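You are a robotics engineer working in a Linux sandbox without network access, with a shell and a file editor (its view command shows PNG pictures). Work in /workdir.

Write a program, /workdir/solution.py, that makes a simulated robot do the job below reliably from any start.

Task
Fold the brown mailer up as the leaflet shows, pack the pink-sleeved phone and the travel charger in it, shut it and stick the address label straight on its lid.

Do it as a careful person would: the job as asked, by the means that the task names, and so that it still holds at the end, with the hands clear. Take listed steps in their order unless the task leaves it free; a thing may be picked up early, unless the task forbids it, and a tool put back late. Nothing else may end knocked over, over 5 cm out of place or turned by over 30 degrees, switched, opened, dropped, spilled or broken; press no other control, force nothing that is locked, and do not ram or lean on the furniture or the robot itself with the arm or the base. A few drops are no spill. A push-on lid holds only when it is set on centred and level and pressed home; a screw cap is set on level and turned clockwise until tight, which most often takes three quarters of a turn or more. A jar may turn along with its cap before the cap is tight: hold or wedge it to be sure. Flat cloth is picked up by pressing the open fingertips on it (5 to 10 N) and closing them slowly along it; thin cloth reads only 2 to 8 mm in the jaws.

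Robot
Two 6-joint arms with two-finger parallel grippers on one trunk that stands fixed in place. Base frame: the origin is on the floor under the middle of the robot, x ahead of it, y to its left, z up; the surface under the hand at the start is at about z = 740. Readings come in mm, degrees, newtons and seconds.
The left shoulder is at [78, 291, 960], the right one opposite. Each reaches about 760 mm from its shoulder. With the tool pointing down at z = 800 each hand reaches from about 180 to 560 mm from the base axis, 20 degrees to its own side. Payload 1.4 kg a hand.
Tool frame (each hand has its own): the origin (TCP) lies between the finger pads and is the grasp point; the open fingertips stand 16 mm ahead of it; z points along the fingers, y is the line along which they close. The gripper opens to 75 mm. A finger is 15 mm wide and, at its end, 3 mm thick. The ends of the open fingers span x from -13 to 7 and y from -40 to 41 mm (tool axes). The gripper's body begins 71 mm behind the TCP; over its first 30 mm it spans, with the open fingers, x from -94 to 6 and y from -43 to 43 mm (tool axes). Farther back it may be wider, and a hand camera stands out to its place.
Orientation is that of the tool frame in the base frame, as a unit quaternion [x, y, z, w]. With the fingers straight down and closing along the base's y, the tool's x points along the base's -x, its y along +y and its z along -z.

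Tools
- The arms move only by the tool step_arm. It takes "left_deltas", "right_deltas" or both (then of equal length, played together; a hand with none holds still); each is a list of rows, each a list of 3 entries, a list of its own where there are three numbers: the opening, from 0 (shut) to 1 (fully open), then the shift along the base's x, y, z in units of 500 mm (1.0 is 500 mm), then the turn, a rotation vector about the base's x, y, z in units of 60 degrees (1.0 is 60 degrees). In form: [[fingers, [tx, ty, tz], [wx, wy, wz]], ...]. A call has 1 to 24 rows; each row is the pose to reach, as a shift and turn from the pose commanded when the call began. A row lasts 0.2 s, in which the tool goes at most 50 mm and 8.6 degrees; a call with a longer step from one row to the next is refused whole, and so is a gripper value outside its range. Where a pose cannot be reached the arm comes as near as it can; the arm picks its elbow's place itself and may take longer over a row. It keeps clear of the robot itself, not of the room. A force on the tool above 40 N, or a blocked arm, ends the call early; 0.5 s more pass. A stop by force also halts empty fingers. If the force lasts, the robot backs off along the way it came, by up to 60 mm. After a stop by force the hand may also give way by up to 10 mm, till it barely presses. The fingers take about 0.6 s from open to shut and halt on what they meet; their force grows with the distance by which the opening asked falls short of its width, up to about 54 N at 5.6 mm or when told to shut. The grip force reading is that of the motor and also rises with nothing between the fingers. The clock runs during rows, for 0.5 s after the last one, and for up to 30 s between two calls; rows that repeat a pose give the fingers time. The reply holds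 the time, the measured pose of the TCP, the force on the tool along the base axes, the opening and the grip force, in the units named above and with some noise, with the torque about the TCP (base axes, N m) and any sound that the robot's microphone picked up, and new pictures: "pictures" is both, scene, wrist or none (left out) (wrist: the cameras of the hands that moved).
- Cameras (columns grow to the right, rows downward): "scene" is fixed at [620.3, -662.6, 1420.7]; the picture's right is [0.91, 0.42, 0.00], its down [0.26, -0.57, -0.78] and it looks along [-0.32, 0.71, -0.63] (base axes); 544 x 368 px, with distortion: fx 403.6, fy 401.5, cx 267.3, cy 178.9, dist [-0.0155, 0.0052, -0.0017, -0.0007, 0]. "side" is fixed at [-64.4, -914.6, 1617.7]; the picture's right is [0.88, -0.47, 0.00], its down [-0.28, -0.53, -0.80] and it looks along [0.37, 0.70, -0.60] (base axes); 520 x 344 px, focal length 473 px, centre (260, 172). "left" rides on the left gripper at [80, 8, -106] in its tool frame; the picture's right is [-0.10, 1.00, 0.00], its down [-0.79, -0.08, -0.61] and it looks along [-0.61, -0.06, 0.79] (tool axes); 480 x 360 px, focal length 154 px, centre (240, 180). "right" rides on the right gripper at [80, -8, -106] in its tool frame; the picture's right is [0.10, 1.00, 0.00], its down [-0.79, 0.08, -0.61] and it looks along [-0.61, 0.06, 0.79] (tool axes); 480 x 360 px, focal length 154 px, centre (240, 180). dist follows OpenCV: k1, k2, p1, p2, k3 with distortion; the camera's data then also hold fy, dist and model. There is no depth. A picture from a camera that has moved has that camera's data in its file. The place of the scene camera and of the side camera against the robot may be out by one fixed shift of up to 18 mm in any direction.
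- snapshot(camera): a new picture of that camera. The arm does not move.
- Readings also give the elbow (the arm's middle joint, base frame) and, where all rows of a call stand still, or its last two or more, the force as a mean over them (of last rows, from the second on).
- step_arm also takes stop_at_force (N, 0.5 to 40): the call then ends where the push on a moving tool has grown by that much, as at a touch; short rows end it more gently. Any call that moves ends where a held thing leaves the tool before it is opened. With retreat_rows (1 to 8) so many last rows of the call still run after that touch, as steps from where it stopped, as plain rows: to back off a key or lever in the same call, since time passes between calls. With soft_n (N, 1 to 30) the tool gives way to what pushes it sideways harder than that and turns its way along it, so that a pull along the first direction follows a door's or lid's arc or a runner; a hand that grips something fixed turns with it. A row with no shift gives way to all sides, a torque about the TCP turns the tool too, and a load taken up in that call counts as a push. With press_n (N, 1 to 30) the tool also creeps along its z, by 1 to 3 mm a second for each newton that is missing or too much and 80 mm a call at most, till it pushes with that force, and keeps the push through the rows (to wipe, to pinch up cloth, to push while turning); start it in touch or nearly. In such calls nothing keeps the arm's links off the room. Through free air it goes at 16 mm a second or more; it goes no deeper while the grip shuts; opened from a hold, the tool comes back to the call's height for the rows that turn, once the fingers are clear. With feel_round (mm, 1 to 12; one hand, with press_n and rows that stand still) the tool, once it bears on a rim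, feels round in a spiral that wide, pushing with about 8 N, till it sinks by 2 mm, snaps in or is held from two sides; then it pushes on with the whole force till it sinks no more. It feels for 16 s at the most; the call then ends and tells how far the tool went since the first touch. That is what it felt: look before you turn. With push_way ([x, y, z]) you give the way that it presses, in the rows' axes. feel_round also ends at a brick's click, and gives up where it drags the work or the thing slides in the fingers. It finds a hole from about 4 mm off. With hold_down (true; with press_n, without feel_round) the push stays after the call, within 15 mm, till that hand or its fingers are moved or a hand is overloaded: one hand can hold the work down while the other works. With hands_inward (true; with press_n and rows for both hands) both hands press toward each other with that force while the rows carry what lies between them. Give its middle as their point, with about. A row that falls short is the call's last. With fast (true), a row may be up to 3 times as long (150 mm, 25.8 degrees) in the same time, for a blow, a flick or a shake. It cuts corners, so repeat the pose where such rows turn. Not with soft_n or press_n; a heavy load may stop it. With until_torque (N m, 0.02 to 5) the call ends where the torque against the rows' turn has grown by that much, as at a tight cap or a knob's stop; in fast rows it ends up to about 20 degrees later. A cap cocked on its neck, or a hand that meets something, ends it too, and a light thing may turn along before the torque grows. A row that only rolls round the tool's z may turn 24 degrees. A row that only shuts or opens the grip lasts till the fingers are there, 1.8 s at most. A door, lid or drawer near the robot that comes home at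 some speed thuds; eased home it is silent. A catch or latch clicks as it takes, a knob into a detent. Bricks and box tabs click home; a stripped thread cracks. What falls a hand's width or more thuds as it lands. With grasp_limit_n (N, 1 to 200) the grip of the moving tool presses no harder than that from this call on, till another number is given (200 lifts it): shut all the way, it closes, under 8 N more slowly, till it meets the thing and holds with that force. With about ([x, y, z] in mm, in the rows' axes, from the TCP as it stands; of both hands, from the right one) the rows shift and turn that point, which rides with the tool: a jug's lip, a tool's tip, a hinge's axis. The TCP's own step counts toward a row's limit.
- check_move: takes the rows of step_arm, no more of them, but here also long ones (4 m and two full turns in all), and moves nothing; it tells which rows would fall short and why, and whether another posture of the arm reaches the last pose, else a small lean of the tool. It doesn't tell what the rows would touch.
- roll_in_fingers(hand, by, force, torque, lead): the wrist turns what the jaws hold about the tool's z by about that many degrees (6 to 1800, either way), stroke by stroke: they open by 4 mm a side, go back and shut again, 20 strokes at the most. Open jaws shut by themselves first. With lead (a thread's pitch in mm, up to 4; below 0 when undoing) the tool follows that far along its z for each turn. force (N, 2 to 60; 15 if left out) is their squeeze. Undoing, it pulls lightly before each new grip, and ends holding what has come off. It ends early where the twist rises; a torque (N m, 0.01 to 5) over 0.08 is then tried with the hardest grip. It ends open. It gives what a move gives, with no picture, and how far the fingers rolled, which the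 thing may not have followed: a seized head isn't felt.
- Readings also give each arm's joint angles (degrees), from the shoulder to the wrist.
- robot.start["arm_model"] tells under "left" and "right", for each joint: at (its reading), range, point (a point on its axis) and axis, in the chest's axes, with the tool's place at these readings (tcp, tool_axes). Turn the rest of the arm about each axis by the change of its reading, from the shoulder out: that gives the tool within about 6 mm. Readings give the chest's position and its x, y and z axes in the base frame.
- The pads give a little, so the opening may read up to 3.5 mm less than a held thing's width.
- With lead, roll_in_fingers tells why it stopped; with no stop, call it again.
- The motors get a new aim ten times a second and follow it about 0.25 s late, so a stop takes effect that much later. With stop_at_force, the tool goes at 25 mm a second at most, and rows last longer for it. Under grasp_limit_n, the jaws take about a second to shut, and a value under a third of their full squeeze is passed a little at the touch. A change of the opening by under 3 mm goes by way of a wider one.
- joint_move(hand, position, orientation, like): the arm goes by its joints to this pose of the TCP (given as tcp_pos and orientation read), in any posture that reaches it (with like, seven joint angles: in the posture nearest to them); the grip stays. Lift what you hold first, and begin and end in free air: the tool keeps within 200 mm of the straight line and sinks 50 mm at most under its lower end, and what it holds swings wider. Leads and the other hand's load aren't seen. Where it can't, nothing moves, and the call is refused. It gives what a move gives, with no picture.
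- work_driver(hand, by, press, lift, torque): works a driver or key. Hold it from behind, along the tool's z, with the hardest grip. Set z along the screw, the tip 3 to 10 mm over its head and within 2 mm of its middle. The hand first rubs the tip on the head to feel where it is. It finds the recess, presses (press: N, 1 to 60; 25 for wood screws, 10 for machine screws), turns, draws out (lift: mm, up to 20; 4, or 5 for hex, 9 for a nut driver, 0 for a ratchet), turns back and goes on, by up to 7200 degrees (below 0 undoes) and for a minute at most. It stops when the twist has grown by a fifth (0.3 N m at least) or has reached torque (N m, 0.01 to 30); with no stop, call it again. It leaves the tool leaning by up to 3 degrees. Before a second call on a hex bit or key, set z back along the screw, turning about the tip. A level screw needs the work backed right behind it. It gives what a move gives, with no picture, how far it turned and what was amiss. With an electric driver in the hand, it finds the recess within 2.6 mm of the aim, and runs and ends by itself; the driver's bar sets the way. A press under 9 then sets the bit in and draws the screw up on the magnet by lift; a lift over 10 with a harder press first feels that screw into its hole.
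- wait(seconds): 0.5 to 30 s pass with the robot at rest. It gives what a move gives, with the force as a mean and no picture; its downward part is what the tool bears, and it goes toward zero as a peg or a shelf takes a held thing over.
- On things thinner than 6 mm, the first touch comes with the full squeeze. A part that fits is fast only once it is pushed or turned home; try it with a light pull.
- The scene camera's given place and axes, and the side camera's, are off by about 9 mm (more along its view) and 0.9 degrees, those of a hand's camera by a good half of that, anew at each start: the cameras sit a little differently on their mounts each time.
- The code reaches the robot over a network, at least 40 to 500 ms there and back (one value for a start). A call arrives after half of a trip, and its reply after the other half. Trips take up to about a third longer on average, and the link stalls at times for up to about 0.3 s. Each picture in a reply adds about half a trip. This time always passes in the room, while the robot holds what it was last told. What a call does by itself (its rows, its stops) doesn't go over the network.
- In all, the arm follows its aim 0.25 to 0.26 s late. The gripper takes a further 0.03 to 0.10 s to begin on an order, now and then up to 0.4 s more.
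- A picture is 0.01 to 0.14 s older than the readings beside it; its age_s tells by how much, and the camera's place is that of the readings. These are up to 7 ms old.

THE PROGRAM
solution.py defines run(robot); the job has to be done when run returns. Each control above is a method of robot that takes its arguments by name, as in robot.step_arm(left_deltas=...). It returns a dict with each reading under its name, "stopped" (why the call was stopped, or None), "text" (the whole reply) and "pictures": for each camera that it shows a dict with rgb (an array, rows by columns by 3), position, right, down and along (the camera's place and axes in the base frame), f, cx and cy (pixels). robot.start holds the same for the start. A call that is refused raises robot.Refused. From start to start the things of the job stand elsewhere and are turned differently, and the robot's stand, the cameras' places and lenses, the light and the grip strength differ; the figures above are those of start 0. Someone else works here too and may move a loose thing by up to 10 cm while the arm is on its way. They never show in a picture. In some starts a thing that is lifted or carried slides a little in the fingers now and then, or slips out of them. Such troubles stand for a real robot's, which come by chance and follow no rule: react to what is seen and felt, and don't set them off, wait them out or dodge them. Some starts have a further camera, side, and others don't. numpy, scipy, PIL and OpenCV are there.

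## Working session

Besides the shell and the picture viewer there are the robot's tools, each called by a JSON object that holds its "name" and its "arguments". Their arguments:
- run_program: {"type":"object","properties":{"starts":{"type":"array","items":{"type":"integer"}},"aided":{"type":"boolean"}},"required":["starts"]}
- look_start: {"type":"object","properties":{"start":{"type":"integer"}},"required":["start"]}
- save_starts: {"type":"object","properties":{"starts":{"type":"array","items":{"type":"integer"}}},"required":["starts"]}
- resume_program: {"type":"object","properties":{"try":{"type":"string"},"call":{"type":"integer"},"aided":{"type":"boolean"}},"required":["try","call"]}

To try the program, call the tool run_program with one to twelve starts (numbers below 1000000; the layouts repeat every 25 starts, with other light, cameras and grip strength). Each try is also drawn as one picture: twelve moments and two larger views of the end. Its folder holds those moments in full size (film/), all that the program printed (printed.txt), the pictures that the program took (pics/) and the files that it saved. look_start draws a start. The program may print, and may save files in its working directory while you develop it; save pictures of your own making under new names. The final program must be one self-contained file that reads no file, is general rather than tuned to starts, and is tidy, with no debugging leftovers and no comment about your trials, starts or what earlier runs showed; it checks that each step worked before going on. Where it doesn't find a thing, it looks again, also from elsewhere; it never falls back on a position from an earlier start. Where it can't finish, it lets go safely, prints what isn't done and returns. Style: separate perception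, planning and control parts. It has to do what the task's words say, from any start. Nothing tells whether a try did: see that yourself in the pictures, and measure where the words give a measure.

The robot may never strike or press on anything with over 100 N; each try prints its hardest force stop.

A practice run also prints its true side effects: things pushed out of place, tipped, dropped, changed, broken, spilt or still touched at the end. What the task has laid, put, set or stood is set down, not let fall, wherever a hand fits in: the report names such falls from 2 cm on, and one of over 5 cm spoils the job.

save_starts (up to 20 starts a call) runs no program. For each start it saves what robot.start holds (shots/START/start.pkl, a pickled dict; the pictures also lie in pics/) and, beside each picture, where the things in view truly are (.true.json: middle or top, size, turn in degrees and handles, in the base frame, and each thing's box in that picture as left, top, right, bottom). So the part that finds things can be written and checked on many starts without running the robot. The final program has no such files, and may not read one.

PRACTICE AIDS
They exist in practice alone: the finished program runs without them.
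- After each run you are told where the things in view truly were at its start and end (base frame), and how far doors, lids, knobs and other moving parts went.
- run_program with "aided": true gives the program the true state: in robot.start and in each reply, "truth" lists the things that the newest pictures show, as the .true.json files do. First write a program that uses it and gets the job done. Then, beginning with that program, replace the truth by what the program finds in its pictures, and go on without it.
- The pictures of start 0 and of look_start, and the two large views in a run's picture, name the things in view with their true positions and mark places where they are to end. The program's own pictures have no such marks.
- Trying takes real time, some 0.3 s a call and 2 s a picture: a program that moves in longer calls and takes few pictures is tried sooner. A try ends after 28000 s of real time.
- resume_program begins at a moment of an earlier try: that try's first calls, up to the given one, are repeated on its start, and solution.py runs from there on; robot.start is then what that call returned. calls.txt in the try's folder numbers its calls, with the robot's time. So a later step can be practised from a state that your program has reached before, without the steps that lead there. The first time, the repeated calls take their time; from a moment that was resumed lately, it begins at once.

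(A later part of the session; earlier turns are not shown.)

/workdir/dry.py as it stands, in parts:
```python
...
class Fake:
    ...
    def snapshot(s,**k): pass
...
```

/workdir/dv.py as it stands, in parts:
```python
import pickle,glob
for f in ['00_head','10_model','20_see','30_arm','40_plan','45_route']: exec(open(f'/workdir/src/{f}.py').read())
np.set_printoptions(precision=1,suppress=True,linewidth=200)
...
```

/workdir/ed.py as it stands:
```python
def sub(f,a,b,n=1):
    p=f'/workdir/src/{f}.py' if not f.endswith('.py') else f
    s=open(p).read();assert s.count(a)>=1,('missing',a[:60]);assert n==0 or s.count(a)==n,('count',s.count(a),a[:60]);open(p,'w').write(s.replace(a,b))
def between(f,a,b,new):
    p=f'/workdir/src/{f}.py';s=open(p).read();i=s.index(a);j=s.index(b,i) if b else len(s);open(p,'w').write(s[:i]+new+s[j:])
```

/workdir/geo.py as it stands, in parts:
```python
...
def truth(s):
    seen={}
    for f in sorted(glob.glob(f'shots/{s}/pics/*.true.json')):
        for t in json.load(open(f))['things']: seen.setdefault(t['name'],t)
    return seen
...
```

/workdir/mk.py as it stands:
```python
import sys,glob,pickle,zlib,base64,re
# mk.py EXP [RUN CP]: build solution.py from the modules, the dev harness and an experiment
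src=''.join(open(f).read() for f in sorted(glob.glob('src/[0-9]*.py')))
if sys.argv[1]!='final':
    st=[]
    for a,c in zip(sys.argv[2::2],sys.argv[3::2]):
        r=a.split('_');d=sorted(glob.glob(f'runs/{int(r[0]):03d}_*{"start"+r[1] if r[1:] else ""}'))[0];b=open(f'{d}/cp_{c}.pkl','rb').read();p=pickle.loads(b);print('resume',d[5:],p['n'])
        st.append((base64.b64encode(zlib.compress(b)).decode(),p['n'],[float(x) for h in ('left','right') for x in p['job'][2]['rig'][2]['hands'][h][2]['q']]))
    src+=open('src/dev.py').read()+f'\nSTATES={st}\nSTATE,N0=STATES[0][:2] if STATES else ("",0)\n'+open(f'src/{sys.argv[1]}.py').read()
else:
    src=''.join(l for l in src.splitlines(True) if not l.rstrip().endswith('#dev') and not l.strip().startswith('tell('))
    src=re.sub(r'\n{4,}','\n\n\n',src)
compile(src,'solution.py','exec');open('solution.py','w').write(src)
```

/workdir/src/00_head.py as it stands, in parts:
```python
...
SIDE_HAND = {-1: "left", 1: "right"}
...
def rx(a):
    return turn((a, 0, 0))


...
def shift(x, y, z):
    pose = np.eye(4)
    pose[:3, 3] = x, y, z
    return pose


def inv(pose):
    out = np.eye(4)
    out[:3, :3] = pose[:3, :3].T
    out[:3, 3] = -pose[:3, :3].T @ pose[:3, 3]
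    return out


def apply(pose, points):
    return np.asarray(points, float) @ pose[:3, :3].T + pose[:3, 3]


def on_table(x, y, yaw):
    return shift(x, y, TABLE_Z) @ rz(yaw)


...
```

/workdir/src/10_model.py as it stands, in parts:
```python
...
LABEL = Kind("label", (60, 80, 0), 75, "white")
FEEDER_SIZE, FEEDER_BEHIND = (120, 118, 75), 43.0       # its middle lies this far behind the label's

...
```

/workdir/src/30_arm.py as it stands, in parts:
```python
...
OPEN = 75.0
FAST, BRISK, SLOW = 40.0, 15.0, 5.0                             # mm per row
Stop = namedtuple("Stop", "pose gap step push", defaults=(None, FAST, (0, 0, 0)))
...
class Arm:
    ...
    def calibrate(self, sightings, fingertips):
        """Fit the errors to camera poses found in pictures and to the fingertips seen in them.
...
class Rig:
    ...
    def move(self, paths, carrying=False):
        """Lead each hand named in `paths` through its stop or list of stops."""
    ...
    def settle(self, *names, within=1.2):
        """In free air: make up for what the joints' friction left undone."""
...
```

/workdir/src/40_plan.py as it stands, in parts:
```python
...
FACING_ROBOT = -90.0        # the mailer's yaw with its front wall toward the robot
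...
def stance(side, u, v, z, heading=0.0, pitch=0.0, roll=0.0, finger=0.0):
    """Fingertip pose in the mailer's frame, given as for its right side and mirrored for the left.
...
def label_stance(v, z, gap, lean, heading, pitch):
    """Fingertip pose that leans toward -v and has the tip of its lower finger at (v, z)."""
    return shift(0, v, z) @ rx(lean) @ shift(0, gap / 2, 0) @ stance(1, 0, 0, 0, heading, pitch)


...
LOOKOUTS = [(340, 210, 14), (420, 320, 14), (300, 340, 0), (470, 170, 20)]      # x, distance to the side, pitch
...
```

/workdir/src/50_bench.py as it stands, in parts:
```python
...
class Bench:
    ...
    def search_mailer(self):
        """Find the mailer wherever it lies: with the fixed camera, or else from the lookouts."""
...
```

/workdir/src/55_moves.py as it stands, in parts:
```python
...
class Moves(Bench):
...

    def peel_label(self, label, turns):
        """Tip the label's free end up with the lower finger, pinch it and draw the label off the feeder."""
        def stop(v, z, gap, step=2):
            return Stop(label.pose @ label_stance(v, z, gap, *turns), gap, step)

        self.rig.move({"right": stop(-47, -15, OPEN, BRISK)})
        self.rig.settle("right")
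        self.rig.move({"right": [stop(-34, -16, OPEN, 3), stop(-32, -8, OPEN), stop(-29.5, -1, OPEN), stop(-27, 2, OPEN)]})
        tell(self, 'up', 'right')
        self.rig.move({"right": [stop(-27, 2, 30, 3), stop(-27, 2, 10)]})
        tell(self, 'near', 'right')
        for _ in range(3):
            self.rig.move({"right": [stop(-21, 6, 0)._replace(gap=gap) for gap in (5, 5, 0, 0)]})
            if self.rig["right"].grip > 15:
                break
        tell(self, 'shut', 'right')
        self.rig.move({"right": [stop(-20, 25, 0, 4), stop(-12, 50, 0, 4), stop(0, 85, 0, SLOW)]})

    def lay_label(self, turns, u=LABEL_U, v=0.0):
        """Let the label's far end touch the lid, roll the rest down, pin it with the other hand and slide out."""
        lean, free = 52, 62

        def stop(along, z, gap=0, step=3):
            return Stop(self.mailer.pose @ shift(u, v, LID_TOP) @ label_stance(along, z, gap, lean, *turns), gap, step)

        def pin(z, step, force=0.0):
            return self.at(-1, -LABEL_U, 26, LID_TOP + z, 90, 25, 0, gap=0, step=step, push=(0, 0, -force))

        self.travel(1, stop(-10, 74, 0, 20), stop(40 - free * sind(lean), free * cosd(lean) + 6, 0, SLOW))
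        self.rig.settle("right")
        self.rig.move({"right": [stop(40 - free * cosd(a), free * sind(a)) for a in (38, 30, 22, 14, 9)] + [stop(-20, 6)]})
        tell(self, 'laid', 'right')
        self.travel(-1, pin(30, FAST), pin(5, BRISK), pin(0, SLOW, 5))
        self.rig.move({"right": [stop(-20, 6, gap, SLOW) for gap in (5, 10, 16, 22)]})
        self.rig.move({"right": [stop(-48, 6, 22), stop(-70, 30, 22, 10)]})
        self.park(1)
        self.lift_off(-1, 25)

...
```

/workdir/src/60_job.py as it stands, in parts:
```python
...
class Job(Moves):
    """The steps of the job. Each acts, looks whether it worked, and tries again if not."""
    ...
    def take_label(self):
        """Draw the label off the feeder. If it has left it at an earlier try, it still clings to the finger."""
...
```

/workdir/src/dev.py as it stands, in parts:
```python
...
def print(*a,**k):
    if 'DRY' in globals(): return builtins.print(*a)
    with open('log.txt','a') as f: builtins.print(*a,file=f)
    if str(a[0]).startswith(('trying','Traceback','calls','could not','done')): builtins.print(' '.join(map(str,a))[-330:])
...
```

```bash
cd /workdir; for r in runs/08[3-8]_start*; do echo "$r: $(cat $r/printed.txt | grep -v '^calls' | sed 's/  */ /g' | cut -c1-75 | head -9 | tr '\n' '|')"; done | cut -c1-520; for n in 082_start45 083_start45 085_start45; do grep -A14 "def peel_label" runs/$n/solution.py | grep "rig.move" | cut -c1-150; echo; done
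```

```text
runs/083_start0: (25, 90, 0)|start [313.0, -327.0, 815.0] -85.0 0 [814.0, 816.0] g 75.1 0.2 F [-0.4 -0.1|on [313.0, -327.0, 815.0] -85.0 0 [814.0, 816.0] g 0.0 37.8 F [ 0.8 -0.8 -5|pushed [313.0, -327.0, 815.0] -85.0 0 [814.0, 816.0] g 0.0 38.0 F [ 4.5 -1.|off [313.0, -327.0, 815.0] -85.0 0 [814.0, 816.0] g 0.0 37.7 F [ 0. -0.2 -1|slid 0.07053415230990367|peeled [323.0, -325.0, 875.0] -84.0 67 [838.0, 912.0] g 0.3 53.9 F [-0.1 -0|
runs/083_start1: (25, -90, 0)|start [301.0, -481.0, 815.0] -80.0 0 [814.0, 816.0] g 75.0 0.1 F [-0. 0.1 0|on [301.0, -481.0, 815.0] -80.0 0 [814.0, 816.0] g 0.1 39.8 F [ 0. 0. -2.]|pushed [301.0, -481.0, 815.0] -80.0 0 [814.0, 816.0] g 0.1 40.0 F [ 1.8 0.3|off [301.0, -481.0, 815.0] -80.0 0 [814.0, 816.0] g 0.1 40.0 F [0.3 0.3 0.4|slid 0.5032731193889219|peeled [309.0, -481.0, 878.0] -81.0 67 [841.0, 915.0] g 0.1 52.6 F [-0.1 -0|
runs/083_start45: (25, 90, 0)|start [415.0, -404.0, 815.0] -89.0 0 [814.0, 816.0] g 75.1 0.0 F [ 0.1 0.1 |on [415.0, -404.0, 815.0] -89.0 0 [814.0, 816.0] g 0.0 41.8 F [ 0.5 -0.2 -2|pushed [415.0, -404.0, 815.0] -89.0 0 [814.0, 816.0] g 0.0 41.9 F [ 2.6 -0.|off [415.0, -404.0, 815.0] -89.0 0 [814.0, 816.0] g 0.0 41.4 F [-0.1 0.1 -0|slid 0.6747880399449855|peeled [422.0, -405.0, 883.0] -90.0 67 [846.0, 920.0] g 0.3 55.1 F [-0.3 -0|
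runs/084_start0: (25, 90, 0)|start [313.0, -327.0, 815.0] -85.0 0 [814.0, 816.0] g 75.1 0.0 F [-0.3 -0.1|(-34, -11, 50) [313.0, -327.0, 815.0] -85.0 0 [814.0, 816.0] g 49.9 0.0 F [|(-29, -8, 50) [313.0, -327.0, 815.0] -85.0 0 [814.0, 816.0] g 49.9 0.3 F [ |(-26, -2, 50) [314.0, -327.0, 820.0] -85.0 0 [815.0, 826.0] g 49.9 0.4 F [ |(-23, 4, 50) [315.0, -327.0, 824.0] -85.0 0 [815.0, 832.0] g 49.9 0.3 F [ 2|(-20, 9, 50) [318.0, -327.0, 830.0] -85.0 25 [815.0, 845.0] g 49.9 0.0 F [ |(-12, 9, 50) [323.0, -327.0, 830.0]
runs/084_start45: (25, 90, 0)|start [415.0, -404.0, 815.0] -89.0 0 [814.0, 816.0] g 75.1 0.0 F [ 0.1 0.1 |(-34, -11, 50) [415.0, -404.0, 815.0] -89.0 0 [814.0, 816.0] g 50.3 0.1 F [|(-29, -8, 50) [415.0, -404.0, 815.0] -89.0 0 [814.0, 816.0] g 50.2 0.1 F [0|(-26, -2, 50) [417.0, -404.0, 822.0] -89.0 0 [815.0, 828.0] g 50.2 0.5 F [ |(-23, 4, 50) [419.0, -404.0, 825.0] -89.0 0 [815.0, 835.0] g 50.0 0.1 F [ 1|(-20, 9, 50) [422.0, -404.0, 827.0] -89.0 0 [815.0, 839.0] g 50.0 0.1 F [ 0|(-12, 9, 50) [427.0, -404.0, 829.0
runs/085_start20: (25, 90, 0)|(-34, -16) [0. 0. 0.] -89.0 0 [814.0, 816.0] g 74.6 0.1 F [ 0.2 0.1 -0.4]|(-31, -8) [0. 0. 4.] -89.0 0 [815.0, 823.0] g 74.6 0.1 F [ 1.4 -0.4 -2.1]|(-28, 0) [2. 0. 8.] -89.0 0 [815.0, 831.0] g 74.6 0.3 F [ 1.2 -0.3 -1.7]|(-24, 6) [ 5. 1. 11.] -89.0 0 [815.0, 838.0] g 74.6 0.0 F [ 0.1 0. -0.5]|(-20, 9) [ 6. 1. 12.] -89.0 0 [815.0, 838.0] g 74.6 0.1 F [ 0.3 0.2 -0.3]|back [0. 0. 0.] -89.0 0 [814.0, 816.0] g 74.6 0.1 F [ 0.3 -0. -0.9]|harsh [10. 1. 13.] -89.0 74 [815.0, 841.0] g 74.6 0.0 
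runs/085_start45: (25, 90, 0)|(-34, -16) [0. 0. 0.] -89.0 0 [814.0, 816.0] g 74.8 0.0 F [-0.4 0.4 1.1]|(-31, -8) [1. 0. 4.] -89.0 0 [815.0, 822.0] g 74.8 0.0 F [ 0.4 0.1 -0.1]|(-28, 0) [2. 0. 8.] -89.0 0 [815.0, 831.0] g 74.7 0.1 F [ 0.6 -0. -1. ]|(-24, 6) [ 5. 0. 11.] -89.0 0 [815.0, 836.0] g 74.8 0.0 F [ 0.4 0.1 -0.7]|(-20, 9) [ 6. 0. 12.] -89.0 0 [815.0, 839.0] g 74.8 0.0 F [ 0.2 0. -0.2]|back [0. 0. 0.] -89.0 0 [814.0, 816.0] g 74.8 0.0 F [ 0.5 -0. -1.1]|harsh [3. 0. 9.] -89.0 0 [815.0, 833.0] g 74.8 0.1 F [ 2.
runs/086_start13: (25, -90, 0)|up [1. 0. 8.] 0 [815.0, 830.0] g 74.6 0.4|near [0. 1. 9.] 0 [815.0, 833.0] g 9.4 0.0|shut [ 4. 3. 13.] 4 [815.0, 841.0] g 0.2 59.2|peeled [ 5. 0. 65.] 67 [843.0, 917.0] g 0.2 59.2|
runs/086_start20: (25, 90, 0)|up [2. 0. 8.] 0 [815.0, 831.0] g 74.7 0.1|near [3. 0. 9.] 0 [815.0, 832.0] g 9.7 0.0|shut [ 8. 1. 13.] 3 [815.0, 841.0] g 0.1 54.9|peeled [ 9. -2. 65.] 67 [843.0, 917.0] g 0.1 55.2|
runs/086_start45: (25, 90, 0)|up [ 3. 0. 10.] 0 [815.0, 834.0] g 75.4 0.0|near [ 3. 0. 12.] 14 [815.0, 839.0] g 10.0 0.1|shut [ 8. 0. 15.] 11 [815.0, 845.0] g 0.1 55.4|peeled [ 8. -1. 70.] 67 [848.0, 922.0] g 0.1 55.3|
runs/086_start7: (16, -90, -15)|up [ 3. 2. 10.] 0 [815.0, 834.0] g 74.9 0.1|near [ 4. 2. 11.] 0 [815.0, 836.0] g 9.8 0.8|shut [ 8. 4. 14.] 2 [815.0, 842.0] g 0.5 2.4|peeled [ 5. 0. 65.] 75 [842.0, 919.0] g 0.5 1.7|
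runs/086_start70: (25, 90, 0)|up [3. 0. 9.] 0 [815.0, 832.0] g 75.1 0.0|near [ 3. 1. 11.] 10 [815.0, 836.0] g 9.9 0.0|shut [ 3. 2. 13.] 3 [815.0, 841.0] g 0.5 55.1|peeled [ 5. -1. 68.] 67 [846.0, 920.0] g 0.5 55.4|
runs/086_start95: (25, 90, 0)|up [3. 0. 9.] 0 [815.0, 832.0] g 74.6 0.1|near [2. 0. 9.] 7 [815.0, 833.0] g 10.1 0.1|shut [ 8. 0. 13.] 2 [815.0, 840.0] g 0.3 55.3|peeled [ 8. -1. 66.] 67 [844.0, 918.0] g 0.3 54.6|
runs/087_start20: Traceback run:2452 experiment:2467 search:1375 Trouble('the label is nowher|
runs/088_start20: up [ 421. -404. 827.] -89.0 0 [815.0, 839.0] g 74.7 0.0 [ 0. 0.2 -0. ]|30 [ 421. -404. 827.] -89.0 0 [815.0, 838.0] g 39.8 0.1 [-0.2 0.1 0.3]|22 [ 421. -404. 827.] -89.0 0 [815.0, 838.0] g 40.3 0.0 [-0.4 0.1 0.5]|16 [ 422. -404. 827.] -89.0 1 [815.0, 839.0] g 40.3 0.0 [ 0.1 -0.1 0.2]|12 [ 422. -404. 827.] -89.0 0 [815.0, 838.0] g 40.1 0.1 [-1. 0.5 1.6]|8 [ 422. -404. 826.] -89.0 0 [815.0, 838.0] g 40.0 0.1 [-0.8 0.4 1.4]|slid 9.01947149984477|on [ 425. -404. 816.] -89.0 1 [815.0, 816.0] g 0.1 40.8
runs/088_start45: up [ 420. -404. 826.] -89.0 0 [815.0, 836.0] g 75.1 0.0 [ 1.2 -0.3 -0.9]|30 [ 420. -404. 826.] -90.0 2 [815.0, 837.0] g 39.9 0.1 [ 0.4 -0. 0.3]|22 [ 419. -404. 826.] -90.0 6 [815.0, 838.0] g 39.9 0.1 [ 0.8 -0.2 -0.2]|16 [ 419. -404. 825.] -89.0 0 [815.0, 835.0] g 39.6 0.1 [-0. 0.1 1.2]|12 [ 422. -406. 826.] -90.0 15 [815.0, 837.0] g 39.6 0.1 [-0.2 0.3 1.4]|8 [ 429. -403. 815.] -90.0 1 [815.0, 816.0] g 39.8 0.0 [ 0.2 -0.1 0.8]|slid 14.705241480746565|on [ 429. -403. 815.] -90.0 0 [815.0, 816.0] g 0
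        self.rig.move({"right": stop(-41, -9, 50, BRISK)})
        self.rig.move({"right": [stop(-34, -11, 50), stop(-29, -8, 50), stop(-26, -2, 50), stop(-23, 4, 50), stop(-20, 9, 40)]})
        self.rig.move({"right": [stop(-20, 9, gap, SLOW) for gap in (32, 24, 16, 8, 0, 0)]})
        self.rig.move({"right": [stop(-20, 25, 0, 4), stop(-12, 50, 0, 4), stop(0, 85, 0, SLOW)]})

        self.rig.move({"right": stop(-41, -9, 50, BRISK)})
        self.rig.move({"right": [stop(-34, -11, 50), stop(-29, -8, 50), stop(-26, -2, 50), stop(-23, 4, 50), stop(-20, 9, 40)]})
        self.rig.move({"right": [stop(-20, 9, 0), stop(-20, 9, 0)]})
        self.rig.move({"right": [stop(-20, 25, 0, 4), stop(-12, 50, 0, 4), stop(0, 85, 0, SLOW)]})

        self.rig.move({"right": stop(-47, -15, OPEN, BRISK)})
        self.rig.move({"right": [stop(-34, -16, OPEN, 3), stop(-31, -8, OPEN), stop(-28, 0, OPEN), stop(-24, 6, OPEN), stop(-20, 9, OPEN)]})
        self.rig.move({"right": [stop(-20, 9, 40, 4), stop(-20, 9, 0), stop(-20, 9, 0)]})
        self.rig.move({"right": [stop(-20, 25, 0, 4), stop(-12, 50, 0, 4), stop(0, 85, 0, SLOW)]})
```

```bash
cd /workdir && python3 - <<'E'
from ed import *
between('55_moves','    def peel_label(','    def lay_label(','''    def peel_label(self, label, turns):
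        """Tip the label's free end up with the lower finger, pinch it and draw the label off the feeder.

        The jaws shut at once and in line with the label's bend, so as not to pry it loose before they hold it.
        """
        def stop(v, z, gap, step=2):
            return Stop(label.pose @ label_stance(v, z, gap, *turns), gap, step)

        ajar = 20.0
        beside = apply(shift(0, LABEL_BEND, 0) @ rx(turns[0]), (0, -ajar / 2, 10))[1:]
        self.rig.move({"right": stop(-47, -15, OPEN, BRISK)})
        self.rig.settle("right")
        self.rig.move({"right": [stop(-34, -16, OPEN, 3), stop(-32, -8, OPEN), stop(-29.5, -1, OPEN), stop(*beside, OPEN)]})
        tell(self, 'up', 'right')
        self.rig.move({"right": stop(*beside, ajar, 2.5)})
        tell(self, 'near', 'right')
        for gaps in ((0, 0), (4, 0, 0), (4, 0, 0)):
            self.rig.move({"right": [stop(*beside, ajar)._replace(gap=gap) for gap in gaps]})
            if self.rig["right"].grip > 15:
                break
        tell(self, 'shut', 'right')
        self.rig.move({"right": [stop(-18, 25, 0, 4), stop(-12, 50, 0, 4), stop(0, 85, 0, SLOW)]})

''')
sub('10_model','''FEEDER_SIZE, FEEDER_BEHIND''','''LABEL_BEND = -13.0          # where along the label its free end bends up from the feeder
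FEEDER_SIZE, FEEDER_BEHIND''')
E
cat > src/x44.py <<'E'
def experiment(job,r):
    global tell,LABEL_BEND
    x,out,pitch=LOOKOUTS[0]
    job.rig.move({name: Stop(on_table(x, 0, FACING_ROBOT) @ stance(side, out, 0, 240, 0, pitch), OPEN) for side, name in SIDE_HAND.items()})
    job.search_mailer();job.calibrate(1)
    H=job.rig['right'];d=(-5,5,-2.5,2.5)[int(abs(r.start['left_tcp_pos'][0])*10+abs(r.start['right_tcp_pos'][1])*10)%4];LABEL_BEND+=d
    t=r.truth['address label'];B=inv(on_table(*t['centre'][:2],t['yaw'])@shift(0,0,75));out=[f'd={d}']
    def L(job,tag,*a,**k):
        r.snapshot(camera='right');t=r.truth['address label']
        out.append(f"{tag} {apply(B,t['centre'])[1:]} t{t['tilt']} top{t['foot_top_z'][1]-815:.0f} e{(B[:3,:3]@(H.place-H.goal[:3,3]))[1:]} g{H.gap:.1f}/{H.grip:.0f}|")
    tell=L;Job.swing_box=Job.inspect=lambda *a:None
    try: job.take_label();out.append(str(job.label_turns))
    except Trouble as e: out.append(f'TROUBLE {e}')
    L(job,'end');builtins.print(' '.join(' '.join(out).split()))
E
python3 mk.py x44
```

```text
(no output)
```

{"name": "run_program", "arguments": {"starts": [37,34,45,119,16,7,13,20,47,26], "aided": true}}

```text
start 37: the program ran to its end; ended at 79 s after 48 calls; force stops 0; side effects: post label is still touched; picture: runs/093_start37/film.png
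truly, at the start (base frame, mm): brown mailer middle [508.0, -56.0, 741.0], turned 87.0 degrees; pink-sleeved phone middle [363.0, 241.0, 748.0], turned 168.0 degrees; brown mailer inside top [504.0, -56.0, 743.0], turned 87.0 degrees; travel charger middle [424.0, 139.0, 749.0], turned 139.0 degrees; address label middle [352.0, -476.0, 815.0], turned -102.0 degrees; brown mailer left lid wing middle [333.0, -156.0, 741.0], turned to 0.0 degrees (shut 90.0, open 0.0); brown mailer right lid wing middle [343.0, 60.0, 741.0], turned to 0.0 degrees (shut 90.0, open 0.0); brown mailer lid middle [339.0, -48.0, 741.0], turned to -0.0 degrees (shut 90.0, open 0.0); brown mailer tuck flap middle [259.0, -44.0, 741.0], turned to -0.0 degrees (shut 90.0, open 0.0); brown mailer right back ear middle [430.0, 68.0, 741.0], turned to 0.0 degrees (shut 90.0, open 0.0); brown mailer left back ear middle [419.0, -172.0, 741.0], turned to 0.0 degrees (shut 90.0, open 0.0); brown mailer back wall middle [423.0, -52.0, 741.0], turned to -0.0 degrees (shut 90.0, open 0.0); brown mailer right wall top middle [516.0, 104.0, 741.0], turned to 0.0 degrees (shut 90.0, open 0.0); brown mailer right inner wall middle [517.0, 136.0, 741.0], turned to 0.0 degrees (shut 90.0, open 0.0); brown mailer right outer wall middle [514.0, 72.0, 741.0], turned to -0.0 degrees (shut 90.0, open 0.0); brown mailer left outer wall middle [502.0, -183.0, 741.0], turned to -0.0 degrees (shut 90.0, open 0.0)
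truly, at the end (base frame, mm): brown mailer middle [508.0, -56.0, 741.0], turned 87.0 degrees; pink-sleeved phone middle [363.0, 241.0, 748.0], turned 168.0 degrees; brown mailer inside top [504.0, -56.0, 743.0], turned 87.0 degrees; travel charger middle [424.0, 139.0, 749.0], turned 139.0 degrees; address label middle [361.0, -480.0, 879.0], turned -102.0 degrees; label feeder middle [394.0, -485.0, 777.0], turned -102.0 degrees; brown mailer right lid wing middle [343.0, 60.0, 741.0], turned to 0.0 degrees (shut 90.0, open 0.0); pink polishing cloth middle [590.0, -544.0, 758.0]; brown mailer right back ear middle [430.0, 68.0, 741.0], turned to 0.0 degrees (shut 90.0, open 0.0); brown mailer right inner wall middle [517.0, 136.0, 741.0], turned to 0.0 degrees (shut 90.0, open 0.0); brown mailer left inner wall middle [499.0, -247.0, 741.0], turned to 0.0 degrees (shut 90.0, open 0.0); brown mailer right wall top middle [516.0, 104.0, 741.0], turned to 0.0 degrees (shut 90.0, open 0.0); brown mailer right outer wall middle [514.0, 72.0, 741.0], turned to -0.0 degrees (shut 90.0, open 0.0); brown mailer left wall top middle [501.0, -215.0, 741.0], turned to 0.0 degrees (shut 90.0, open 0.0); yellow screen cloth middle [584.0, 321.0, 760.0]; brown mailer left back ear middle [419.0, -172.0, 741.0], turned to 0.0 degrees (shut 90.0, open 0.0)
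truly, parts that move: brown mailer left lid wing turns from 90 (shut) to 0 (open) degrees: 0 at the start, 0 to 0 on the way, 0 at the end; brown mailer right lid wing turns from 90 (shut) to 0 (open) degrees: 0 at the start, 0 to 0 on the way, 0 at the end; brown mailer lid turns from 90 (shut) to 0 (open) degrees: -0 at the start, -0 to -0 on the way, -0 at the end; brown mailer tuck flap turns from 90 (shut) to 0 (open) degrees: -0 at the start, -0 to -0 on the way, -0 at the end; brown mailer right back ear turns from 90 (shut) to 0 (open) degrees: 0 at the start, 0 to 0 on the way, 0 at the end; brown mailer left back ear turns from 90 (shut) to 0 (open) degrees: 0 at the start, 0 to 0 on the way, 0 at the end; brown mailer back wall turns from 90 (shut) to 0 (open) degrees: -0 at the start, -0 to -0 on the way, -0 at the end; brown mailer right wall top turns from 90 (shut) to 0 (open) degrees: 0 at the start, 0 to 0 on the way, 0 at the end
d=-2.5 up [3.1 9. ] t0 top18 e[1.8 2.5] g74.7/0| near [2. 8.] t0 top16 e[-1. 0.1] g19.9/0| shut [ 7.1 13. ] t1 top25 e[2.6 2.9] g0.5/56| (25, 90, 0) end [ 9.6 64. ] t67 top100 e[0.9 2.1] g0.5/56|
calls 48 real 85

start 34: the program ran to its end; ended at 73 s after 50 calls; force stops 0; side effects: post label is still touched; picture: runs/093_start34/film.png
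truly, at the start (base frame, mm): brown mailer middle [350.0, 92.0, 741.0], turned -68.0 degrees; pink-sleeved phone middle [472.0, 357.0, 748.0], turned 17.0 degrees; brown mailer inside top [354.0, 94.0, 743.0], turned -68.0 degrees; travel charger middle [337.0, 366.0, 749.0], turned 69.0 degrees; address label middle [356.0, -334.0, 815.0], turned -77.0 degrees; brown mailer right front ear middle [317.0, -50.0, 741.0], turned to -0.0 degrees (shut 90.0, open 0.0); brown mailer front wall middle [271.0, 60.0, 741.0], turned to 0.0 degrees (shut 90.0, open 0.0); brown mailer right outer wall middle [398.0, -26.0, 741.0], turned to -0.0 degrees (shut 90.0, open 0.0); brown mailer right wall top middle [410.0, -56.0, 741.0], turned to 0.0 degrees (shut 90.0, open 0.0); brown mailer right inner wall middle [422.0, -85.0, 741.0], turned to 0.0 degrees (shut 90.0, open 0.0); brown mailer left inner wall middle [277.0, 270.0, 741.0], turned to 0.0 degrees (shut 90.0, open 0.0); brown mailer left wall top middle [289.0, 240.0, 741.0], turned to 0.0 degrees (shut 90.0, open 0.0); brown mailer left outer wall middle [302.0, 210.0, 741.0], turned to -0.0 degrees (shut 90.0, open 0.0); brown mailer left back ear middle [382.0, 235.0, 741.0], turned to 0.0 degrees (shut 90.0, open 0.0); brown mailer right back ear middle [473.0, 13.0, 741.0], turned to 0.0 degrees (shut 90.0, open 0.0); brown mailer left front ear middle [227.0, 171.0, 741.0], turned to -0.0 degrees (shut 90.0, open 0.0)
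truly, at the end (base frame, mm): brown mailer middle [350.0, 92.0, 741.0], turned -68.0 degrees; pink-sleeved phone middle [472.0, 357.0, 748.0], turned 17.0 degrees; brown mailer inside top [354.0, 94.0, 743.0], turned -68.0 degrees; travel charger middle [337.0, 366.0, 749.0], turned 69.0 degrees; address label middle [369.0, -334.0, 884.0], turned -77.0 degrees; label feeder middle [398.0, -325.0, 777.0], turned -77.0 degrees; brown mailer left outer wall middle [302.0, 210.0, 741.0], turned to -0.0 degrees (shut 90.0, open 0.0); brown mailer left back ear middle [382.0, 235.0, 741.0], turned to 0.0 degrees (shut 90.0, open 0.0); brown mailer left wall top middle [289.0, 240.0, 741.0], turned to 0.0 degrees (shut 90.0, open 0.0); brown mailer left inner wall middle [277.0, 270.0, 741.0], turned to 0.0 degrees (shut 90.0, open 0.0); brown mailer left front ear middle [227.0, 171.0, 741.0], turned to -0.0 degrees (shut 90.0, open 0.0); brown mailer back wall middle [429.0, 125.0, 741.0], turned to -0.0 degrees (shut 90.0, open 0.0); brown mailer left lid wing middle [467.0, 257.0, 741.0], turned to 0.0 degrees (shut 90.0, open 0.0); pink polishing cloth middle [590.0, -394.0, 758.0]; brown mailer front wall middle [271.0, 60.0, 741.0], turned to 0.0 degrees (shut 90.0, open 0.0); brown mailer lid middle [507.0, 157.0, 741.0], turned to -0.0 degrees (shut 90.0, open 0.0)
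truly, parts that move: brown mailer right front ear turns from 90 (shut) to 0 (open) degrees: -0 at the start, -0 to -0 on the way, -0 at the end; brown mailer front wall turns from 90 (shut) to 0 (open) degrees: 0 at the start, 0 to 0 on the way, 0 at the end; brown mailer right outer wall turns from 90 (shut) to 0 (open) degrees: -0 at the start, -0 to -0 on the way, -0 at the end; brown mailer right wall top turns from 90 (shut) to 0 (open) degrees: 0 at the start, 0 to 0 on the way, 0 at the end; brown mailer right inner wall turns from 90 (shut) to 0 (open) degrees: 0 at the start, 0 to 0 on the way, 0 at the end; brown mailer left inner wall turns from 90 (shut) to 0 (open) degrees: 0 at the start, 0 to 0 on the way, 0 at the end; brown mailer left wall top turns from 90 (shut) to 0 (open) degrees: 0 at the start, 0 to 0 on the way, 0 at the end; brown mailer left outer wall turns from 90 (shut) to 0 (open) degrees: -0 at the start, -0 to -0 on the way, -0 at the end
d=2.5 up [ 5.1 11. ] t0 top21 e[3.1 0.1] g74.9/0| near [ 5.1 11. ] t0 top22 e[3.5 1.4] g19.9/0| shut [ 8. 12.] t1 top25 e[-1.3 -0.5] g0.1/56| (25, 90, 0) end [12.7 69. ] t66 top106 e[5.2 5.4] g0.1/56|
calls 50 real 87

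start 45: the program ran to its end; ended at 83 s after 47 calls; force stops 0; side effects: post label is still touched; picture: runs/093_start45/film.png
truly, at the start (base frame, mm): brown mailer middle [459.0, -73.0, 741.0], turned -74.0 degrees; pink-sleeved phone middle [631.0, 177.0, 748.0], turned 47.0 degrees; brown mailer inside top [463.0, -72.0, 743.0], turned -74.0 degrees; travel charger middle [497.0, 285.0, 749.0], turned -159.0 degrees; address label middle [415.0, -404.0, 815.0], turned -89.0 degrees; brown mailer left inner wall middle [406.0, 111.0, 741.0], turned to 0.0 degrees (shut 90.0, open 0.0); brown mailer left front ear middle [345.0, 19.0, 741.0], turned to -0.0 degrees (shut 90.0, open 0.0); brown mailer left wall top middle [415.0, 81.0, 741.0], turned to 0.0 degrees (shut 90.0, open 0.0); brown mailer left outer wall middle [424.0, 50.0, 741.0], turned to -0.0 degrees (shut 90.0, open 0.0); brown mailer front wall middle [378.0, -96.0, 741.0], turned to 0.0 degrees (shut 90.0, open 0.0); brown mailer right front ear middle [412.0, -211.0, 741.0], turned to -0.0 degrees (shut 90.0, open 0.0); brown mailer left back ear middle [507.0, 66.0, 741.0], turned to 0.0 degrees (shut 90.0, open 0.0); brown mailer right outer wall middle [495.0, -195.0, 741.0], turned to -0.0 degrees (shut 90.0, open 0.0); brown mailer right wall top middle [504.0, -226.0, 741.0], turned to 0.0 degrees (shut 90.0, open 0.0); brown mailer right inner wall middle [513.0, -257.0, 741.0], turned to 0.0 degrees (shut 90.0, open 0.0); brown mailer back wall middle [542.0, -49.0, 741.0], turned to -0.0 degrees (shut 90.0, open 0.0)
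truly, at the end (base frame, mm): brown mailer middle [459.0, -73.0, 741.0], turned -74.0 degrees; pink-sleeved phone middle [631.0, 177.0, 748.0], turned 47.0 degrees; brown mailer inside top [463.0, -72.0, 743.0], turned -74.0 degrees; travel charger middle [497.0, 285.0, 749.0], turned -159.0 degrees; address label middle [425.0, -406.0, 877.0], turned -90.0 degrees; label feeder middle [458.0, -404.0, 777.0], turned -89.0 degrees; brown mailer right inner wall middle [513.0, -257.0, 741.0], turned to 0.0 degrees (shut 90.0, open 0.0); brown mailer right front ear middle [412.0, -211.0, 741.0], turned to -0.0 degrees (shut 90.0, open 0.0); brown mailer right wall top middle [504.0, -226.0, 741.0], turned to 0.0 degrees (shut 90.0, open 0.0); brown mailer left inner wall middle [406.0, 111.0, 741.0], turned to 0.0 degrees (shut 90.0, open 0.0); brown mailer right outer wall middle [495.0, -195.0, 741.0], turned to -0.0 degrees (shut 90.0, open 0.0); brown mailer left wall top middle [415.0, 81.0, 741.0], turned to 0.0 degrees (shut 90.0, open 0.0); brown mailer left outer wall middle [424.0, 50.0, 741.0], turned to -0.0 degrees (shut 90.0, open 0.0); brown mailer left front ear middle [345.0, 19.0, 741.0], turned to -0.0 degrees (shut 90.0, open 0.0); pink polishing cloth middle [690.0, -494.0, 758.0]; brown mailer left back ear middle [507.0, 66.0, 741.0], turned to 0.0 degrees (shut 90.0, open 0.0)
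truly, parts that move: brown mailer left inner wall turns from 90 (shut) to 0 (open) degrees: 0 at the start, 0 to 0 on the way, 0 at the end; brown mailer left front ear turns from 90 (shut) to 0 (open) degrees: -0 at the start, -0 to -0 on the way, -0 at the end; brown mailer left wall top turns from 90 (shut) to 0 (open) degrees: 0 at the start, 0 to 0 on the way, 0 at the end; brown mailer left outer wall turns from 90 (shut) to 0 (open) degrees: -0 at the start, -0 to -0 on the way, -0 at the end; brown mailer front wall turns from 90 (shut) to 0 (open) degrees: 0 at the start, 0 to 0 on the way, 0 at the end; brown mailer right front ear turns from 90 (shut) to 0 (open) degrees: -0 at the start, -0 to -0 on the way, -0 at the end; brown mailer left back ear turns from 90 (shut) to 0 (open) degrees: 0 at the start, 0 to 0 on the way, 0 at the end; brown mailer right outer wall turns from 90 (shut) to 0 (open) degrees: -0 at the start, -0 to -0 on the way, -0 at the end
d=-5 up [3. 9.] t0 top17 e[1.3 2.4] g75.3/0| near [1. 7.] t0 top13 e[-1.5 -1. ] g19.9/0| shut [ 7. 13.] t3 top26 e[3.1 5.2] g0.2/55| (25, 90, 0) end [10. 62.] t67 top99 e[-0.4 1.5] g0.2/55|
calls 47 real 86

start 119: the program ran to its end; ended at 82 s after 56 calls; force stops 0; side effects: post label is still touched; picture: runs/093_start119/film.png
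truly, at the start (base frame, mm): brown mailer middle [480.0, 66.0, 741.0], turned -152.0 degrees; pink-sleeved phone middle [331.0, 246.0, 748.0], turned 101.0 degrees; brown mailer inside top [482.0, 62.0, 743.0], turned -152.0 degrees; travel charger middle [452.0, 325.0, 749.0], turned 29.0 degrees; address label middle [294.0, -356.0, 815.0], turned -89.0 degrees; brown mailer right inner wall middle [310.0, -23.0, 741.0], turned to 0.0 degrees (shut 90.0, open 0.0); brown mailer right wall top middle [338.0, -9.0, 741.0], turned to 0.0 degrees (shut 90.0, open 0.0); brown mailer right outer wall middle [367.0, 7.0, 741.0], turned to -0.0 degrees (shut 90.0, open 0.0); brown mailer right front ear middle [335.0, 85.0, 741.0], turned to -0.0 degrees (shut 90.0, open 0.0); brown mailer right back ear middle [413.0, -64.0, 741.0], turned to 0.0 degrees (shut 90.0, open 0.0); brown mailer front wall middle [440.0, 141.0, 741.0], turned to 0.0 degrees (shut 90.0, open 0.0); brown mailer right lid wing middle [463.0, -135.0, 741.0], turned to 0.0 degrees (shut 90.0, open 0.0); brown mailer back wall middle [520.0, -10.0, 741.0], turned to -0.0 degrees (shut 90.0, open 0.0); brown mailer left front ear middle [547.0, 196.0, 741.0], turned to -0.0 degrees (shut 90.0, open 0.0); label feeder middle [337.0, -355.0, 777.0], turned -89.0 degrees; brown mailer lid middle [559.0, -84.0, 741.0], turned to -0.0 degrees (shut 90.0, open 0.0)
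truly, at the end (base frame, mm): brown mailer middle [480.0, 66.0, 741.0], turned -152.0 degrees; pink-sleeved phone middle [331.0, 246.0, 748.0], turned 101.0 degrees; brown mailer inside top [482.0, 62.0, 743.0], turned -152.0 degrees; travel charger middle [452.0, 325.0, 749.0], turned 29.0 degrees; address label middle [301.0, -357.0, 875.0], turned -89.0 degrees; label feeder middle [336.0, -355.0, 777.0], turned -89.0 degrees; brown mailer front wall middle [440.0, 141.0, 741.0], turned to 0.0 degrees (shut 90.0, open 0.0); brown mailer right front ear middle [335.0, 85.0, 741.0], turned to -0.0 degrees (shut 90.0, open 0.0); pink polishing cloth middle [540.0, -444.0, 758.0]; brown mailer right lid wing middle [463.0, -135.0, 741.0], turned to 0.0 degrees (shut 90.0, open 0.0); brown mailer right outer wall middle [367.0, 7.0, 741.0], turned to -0.0 degrees (shut 90.0, open 0.0); brown mailer left front ear middle [547.0, 196.0, 741.0], turned to -0.0 degrees (shut 90.0, open 0.0); brown mailer right wall top middle [338.0, -9.0, 741.0], turned to 0.0 degrees (shut 90.0, open 0.0); brown mailer right inner wall middle [310.0, -23.0, 741.0], turned to 0.0 degrees (shut 90.0, open 0.0); brown mailer right back ear middle [413.0, -64.0, 741.0], turned to 0.0 degrees (shut 90.0, open 0.0); brown mailer left outer wall middle [593.0, 125.0, 741.0], turned to -0.0 degrees (shut 90.0, open 0.0)
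truly, parts that move: brown mailer right inner wall turns from 90 (shut) to 0 (open) degrees: 0 at the start, 0 to 0 on the way, 0 at the end; brown mailer right wall top turns from 90 (shut) to 0 (open) degrees: 0 at the start, 0 to 0 on the way, 0 at the end; brown mailer right outer wall turns from 90 (shut) to 0 (open) degrees: -0 at the start, -0 to -0 on the way, -0 at the end; brown mailer right front ear turns from 90 (shut) to 0 (open) degrees: -0 at the start, -0 to -0 on the way, -0 at the end; brown mailer right back ear turns from 90 (shut) to 0 (open) degrees: 0 at the start, 0 to 0 on the way, 0 at the end; brown mailer front wall turns from 90 (shut) to 0 (open) degrees: 0 at the start, 0 to 0 on the way, 0 at the end; brown mailer right lid wing turns from 90 (shut) to 0 (open) degrees: 0 at the start, 0 to 0 on the way, 0 at the end; brown mailer back wall turns from 90 (shut) to 0 (open) degrees: -0 at the start, -0 to -0 on the way, -0 at the end
d=-5 up [2. 9.] t0 top18 e[0.9 2. ] g74.7/0| near [2. 9.] t0 top17 e[ 0.9 -0.1] g19.4/0| shut [ 8. 13.] t1 top26 e[4. 3.5] g0.0/54| (20, 90, 0) end [ 7. 60.] t71 top98 e[-0. -0.9] g0.0/53|
calls 56 real 87

start 16: the program ran to its end; ended at 69 s after 47 calls; force stops 0; side effects: post label is still touched; picture: runs/093_start16/film.png
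truly, at the start (base frame, mm): brown mailer middle [521.0, 8.0, 741.0], turned 134.0 degrees; pink-sleeved phone middle [376.0, 262.0, 748.0], turned 159.0 degrees; brown mailer inside top [518.0, 5.0, 743.0], turned 134.0 degrees; travel charger middle [549.0, 286.0, 749.0], turned -119.0 degrees; address label middle [341.0, -324.0, 815.0], turned -98.0 degrees; brown mailer right lid wing middle [323.0, -33.0, 741.0], turned to 0.0 degrees (shut 90.0, open 0.0); brown mailer tuck flap middle [342.0, -166.0, 741.0], turned to -0.0 degrees (shut 90.0, open 0.0); brown mailer right inner wall middle [387.0, 145.0, 741.0], turned to 0.0 degrees (shut 90.0, open 0.0); brown mailer lid middle [399.0, -110.0, 741.0], turned to -0.0 degrees (shut 90.0, open 0.0); brown mailer right wall top middle [409.0, 123.0, 741.0], turned to 0.0 degrees (shut 90.0, open 0.0); brown mailer right back ear middle [377.0, 35.0, 741.0], turned to 0.0 degrees (shut 90.0, open 0.0); brown mailer right outer wall middle [431.0, 99.0, 741.0], turned to -0.0 degrees (shut 90.0, open 0.0); brown mailer back wall middle [459.0, -52.0, 741.0], turned to -0.0 degrees (shut 90.0, open 0.0); brown mailer left lid wing middle [475.0, -188.0, 741.0], turned to 0.0 degrees (shut 90.0, open 0.0); brown mailer right front ear middle [497.0, 153.0, 741.0], turned to -0.0 degrees (shut 90.0, open 0.0); label feeder middle [384.0, -330.0, 777.0], turned -98.0 degrees
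truly, at the end (base frame, mm): brown mailer middle [521.0, 8.0, 741.0], turned 134.0 degrees; pink-sleeved phone middle [376.0, 262.0, 748.0], turned 159.0 degrees; brown mailer inside top [518.0, 5.0, 743.0], turned 134.0 degrees; travel charger middle [549.0, 286.0, 749.0], turned -119.0 degrees; address label middle [352.0, -324.0, 876.0], turned -98.0 degrees; label feeder middle [384.0, -330.0, 777.0], turned -98.0 degrees; brown mailer tuck flap middle [342.0, -166.0, 741.0], turned to -0.0 degrees (shut 90.0, open 0.0); brown mailer left lid wing middle [475.0, -188.0, 741.0], turned to 0.0 degrees (shut 90.0, open 0.0); brown mailer right inner wall middle [387.0, 145.0, 741.0], turned to 0.0 degrees (shut 90.0, open 0.0); brown mailer lid middle [399.0, -110.0, 741.0], turned to -0.0 degrees (shut 90.0, open 0.0); brown mailer right wall top middle [409.0, 123.0, 741.0], turned to 0.0 degrees (shut 90.0, open 0.0); brown mailer right outer wall middle [431.0, 99.0, 741.0], turned to -0.0 degrees (shut 90.0, open 0.0); brown mailer right front ear middle [497.0, 153.0, 741.0], turned to -0.0 degrees (shut 90.0, open 0.0); brown mailer right back ear middle [377.0, 35.0, 741.0], turned to 0.0 degrees (shut 90.0, open 0.0); brown mailer left back ear middle [544.0, -136.0, 741.0], turned to 0.0 degrees (shut 90.0, open 0.0); brown mailer right lid wing middle [323.0, -33.0, 741.0], turned to 0.0 degrees (shut 90.0, open 0.0)
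truly, parts that move: brown mailer right lid wing turns from 90 (shut) to 0 (open) degrees: 0 at the start, 0 to 0 on the way, 0 at the end; brown mailer tuck flap turns from 90 (shut) to 0 (open) degrees: -0 at the start, -0 to -0 on the way, -0 at the end; brown mailer right inner wall turns from 90 (shut) to 0 (open) degrees: 0 at the start, 0 to 0 on the way, 0 at the end; brown mailer lid turns from 90 (shut) to 0 (open) degrees: -0 at the start, -0 to -0 on the way, -0 at the end; brown mailer right wall top turns from 90 (shut) to 0 (open) degrees: 0 at the start, 0 to 0 on the way, 0 at the end; brown mailer right back ear turns from 90 (shut) to 0 (open) degrees: 0 at the start, 0 to 0 on the way, 0 at the end; brown mailer right outer wall turns from 90 (shut) to 0 (open) degrees: -0 at the start, -0 to -0 on the way, -0 at the end; brown mailer back wall turns from 90 (shut) to 0 (open) degrees: -0 at the start, -0 to -0 on the way, -0 at the end
d=-5 up [3. 9.] t0 top18 e[3.5 1.8] g74.5/0| near [2. 8.] t0 top15 e[1. 0.5] g20.0/0| shut [ 6.9 12. ] t1 top25 e[2.9 5.7] g0.1/56| (25, 90, 0) end [10.9 61. ] t66 top98 e[1.2 2.4] g0.1/56|
calls 47 real 72

start 7: the program ran to its end; ended at 126 s after 85 calls; force stops 0; side effects: none; picture: runs/093_start7/film.png
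truly, at the start (base frame, mm): brown mailer middle [478.0, 49.0, 741.0], turned 179.0 degrees; pink-sleeved phone middle [341.0, 196.0, 748.0], turned 43.0 degrees; brown mailer inside top [478.0, 45.0, 743.0], turned 179.0 degrees; travel charger middle [361.0, 309.0, 749.0], turned -6.0 degrees; address label middle [248.0, -292.0, 815.0], turned -61.0 degrees; brown mailer right lid wing middle [367.0, -120.0, 741.0], turned to 0.0 degrees (shut 90.0, open 0.0); brown mailer right back ear middle [357.0, -34.0, 741.0], turned to 0.0 degrees (shut 90.0, open 0.0); label feeder middle [286.0, -271.0, 777.0], turned -61.0 degrees; brown mailer right front ear middle [359.0, 135.0, 741.0], turned to -0.0 degrees (shut 90.0, open 0.0); brown mailer right wall top middle [318.0, 51.0, 741.0], turned to 0.0 degrees (shut 90.0, open 0.0); brown mailer lid middle [475.0, -121.0, 741.0], turned to -0.0 degrees (shut 90.0, open 0.0); brown mailer right inner wall middle [286.0, 51.0, 741.0], turned to 0.0 degrees (shut 90.0, open 0.0); brown mailer right outer wall middle [350.0, 51.0, 741.0], turned to -0.0 degrees (shut 90.0, open 0.0); brown mailer back wall middle [477.0, -37.0, 741.0], turned to -0.0 degrees (shut 90.0, open 0.0); brown mailer tuck flap middle [474.0, -201.0, 741.0], turned to -0.0 degrees (shut 90.0, open 0.0); brown mailer front wall middle [479.0, 134.0, 741.0], turned to 0.0 degrees (shut 90.0, open 0.0)
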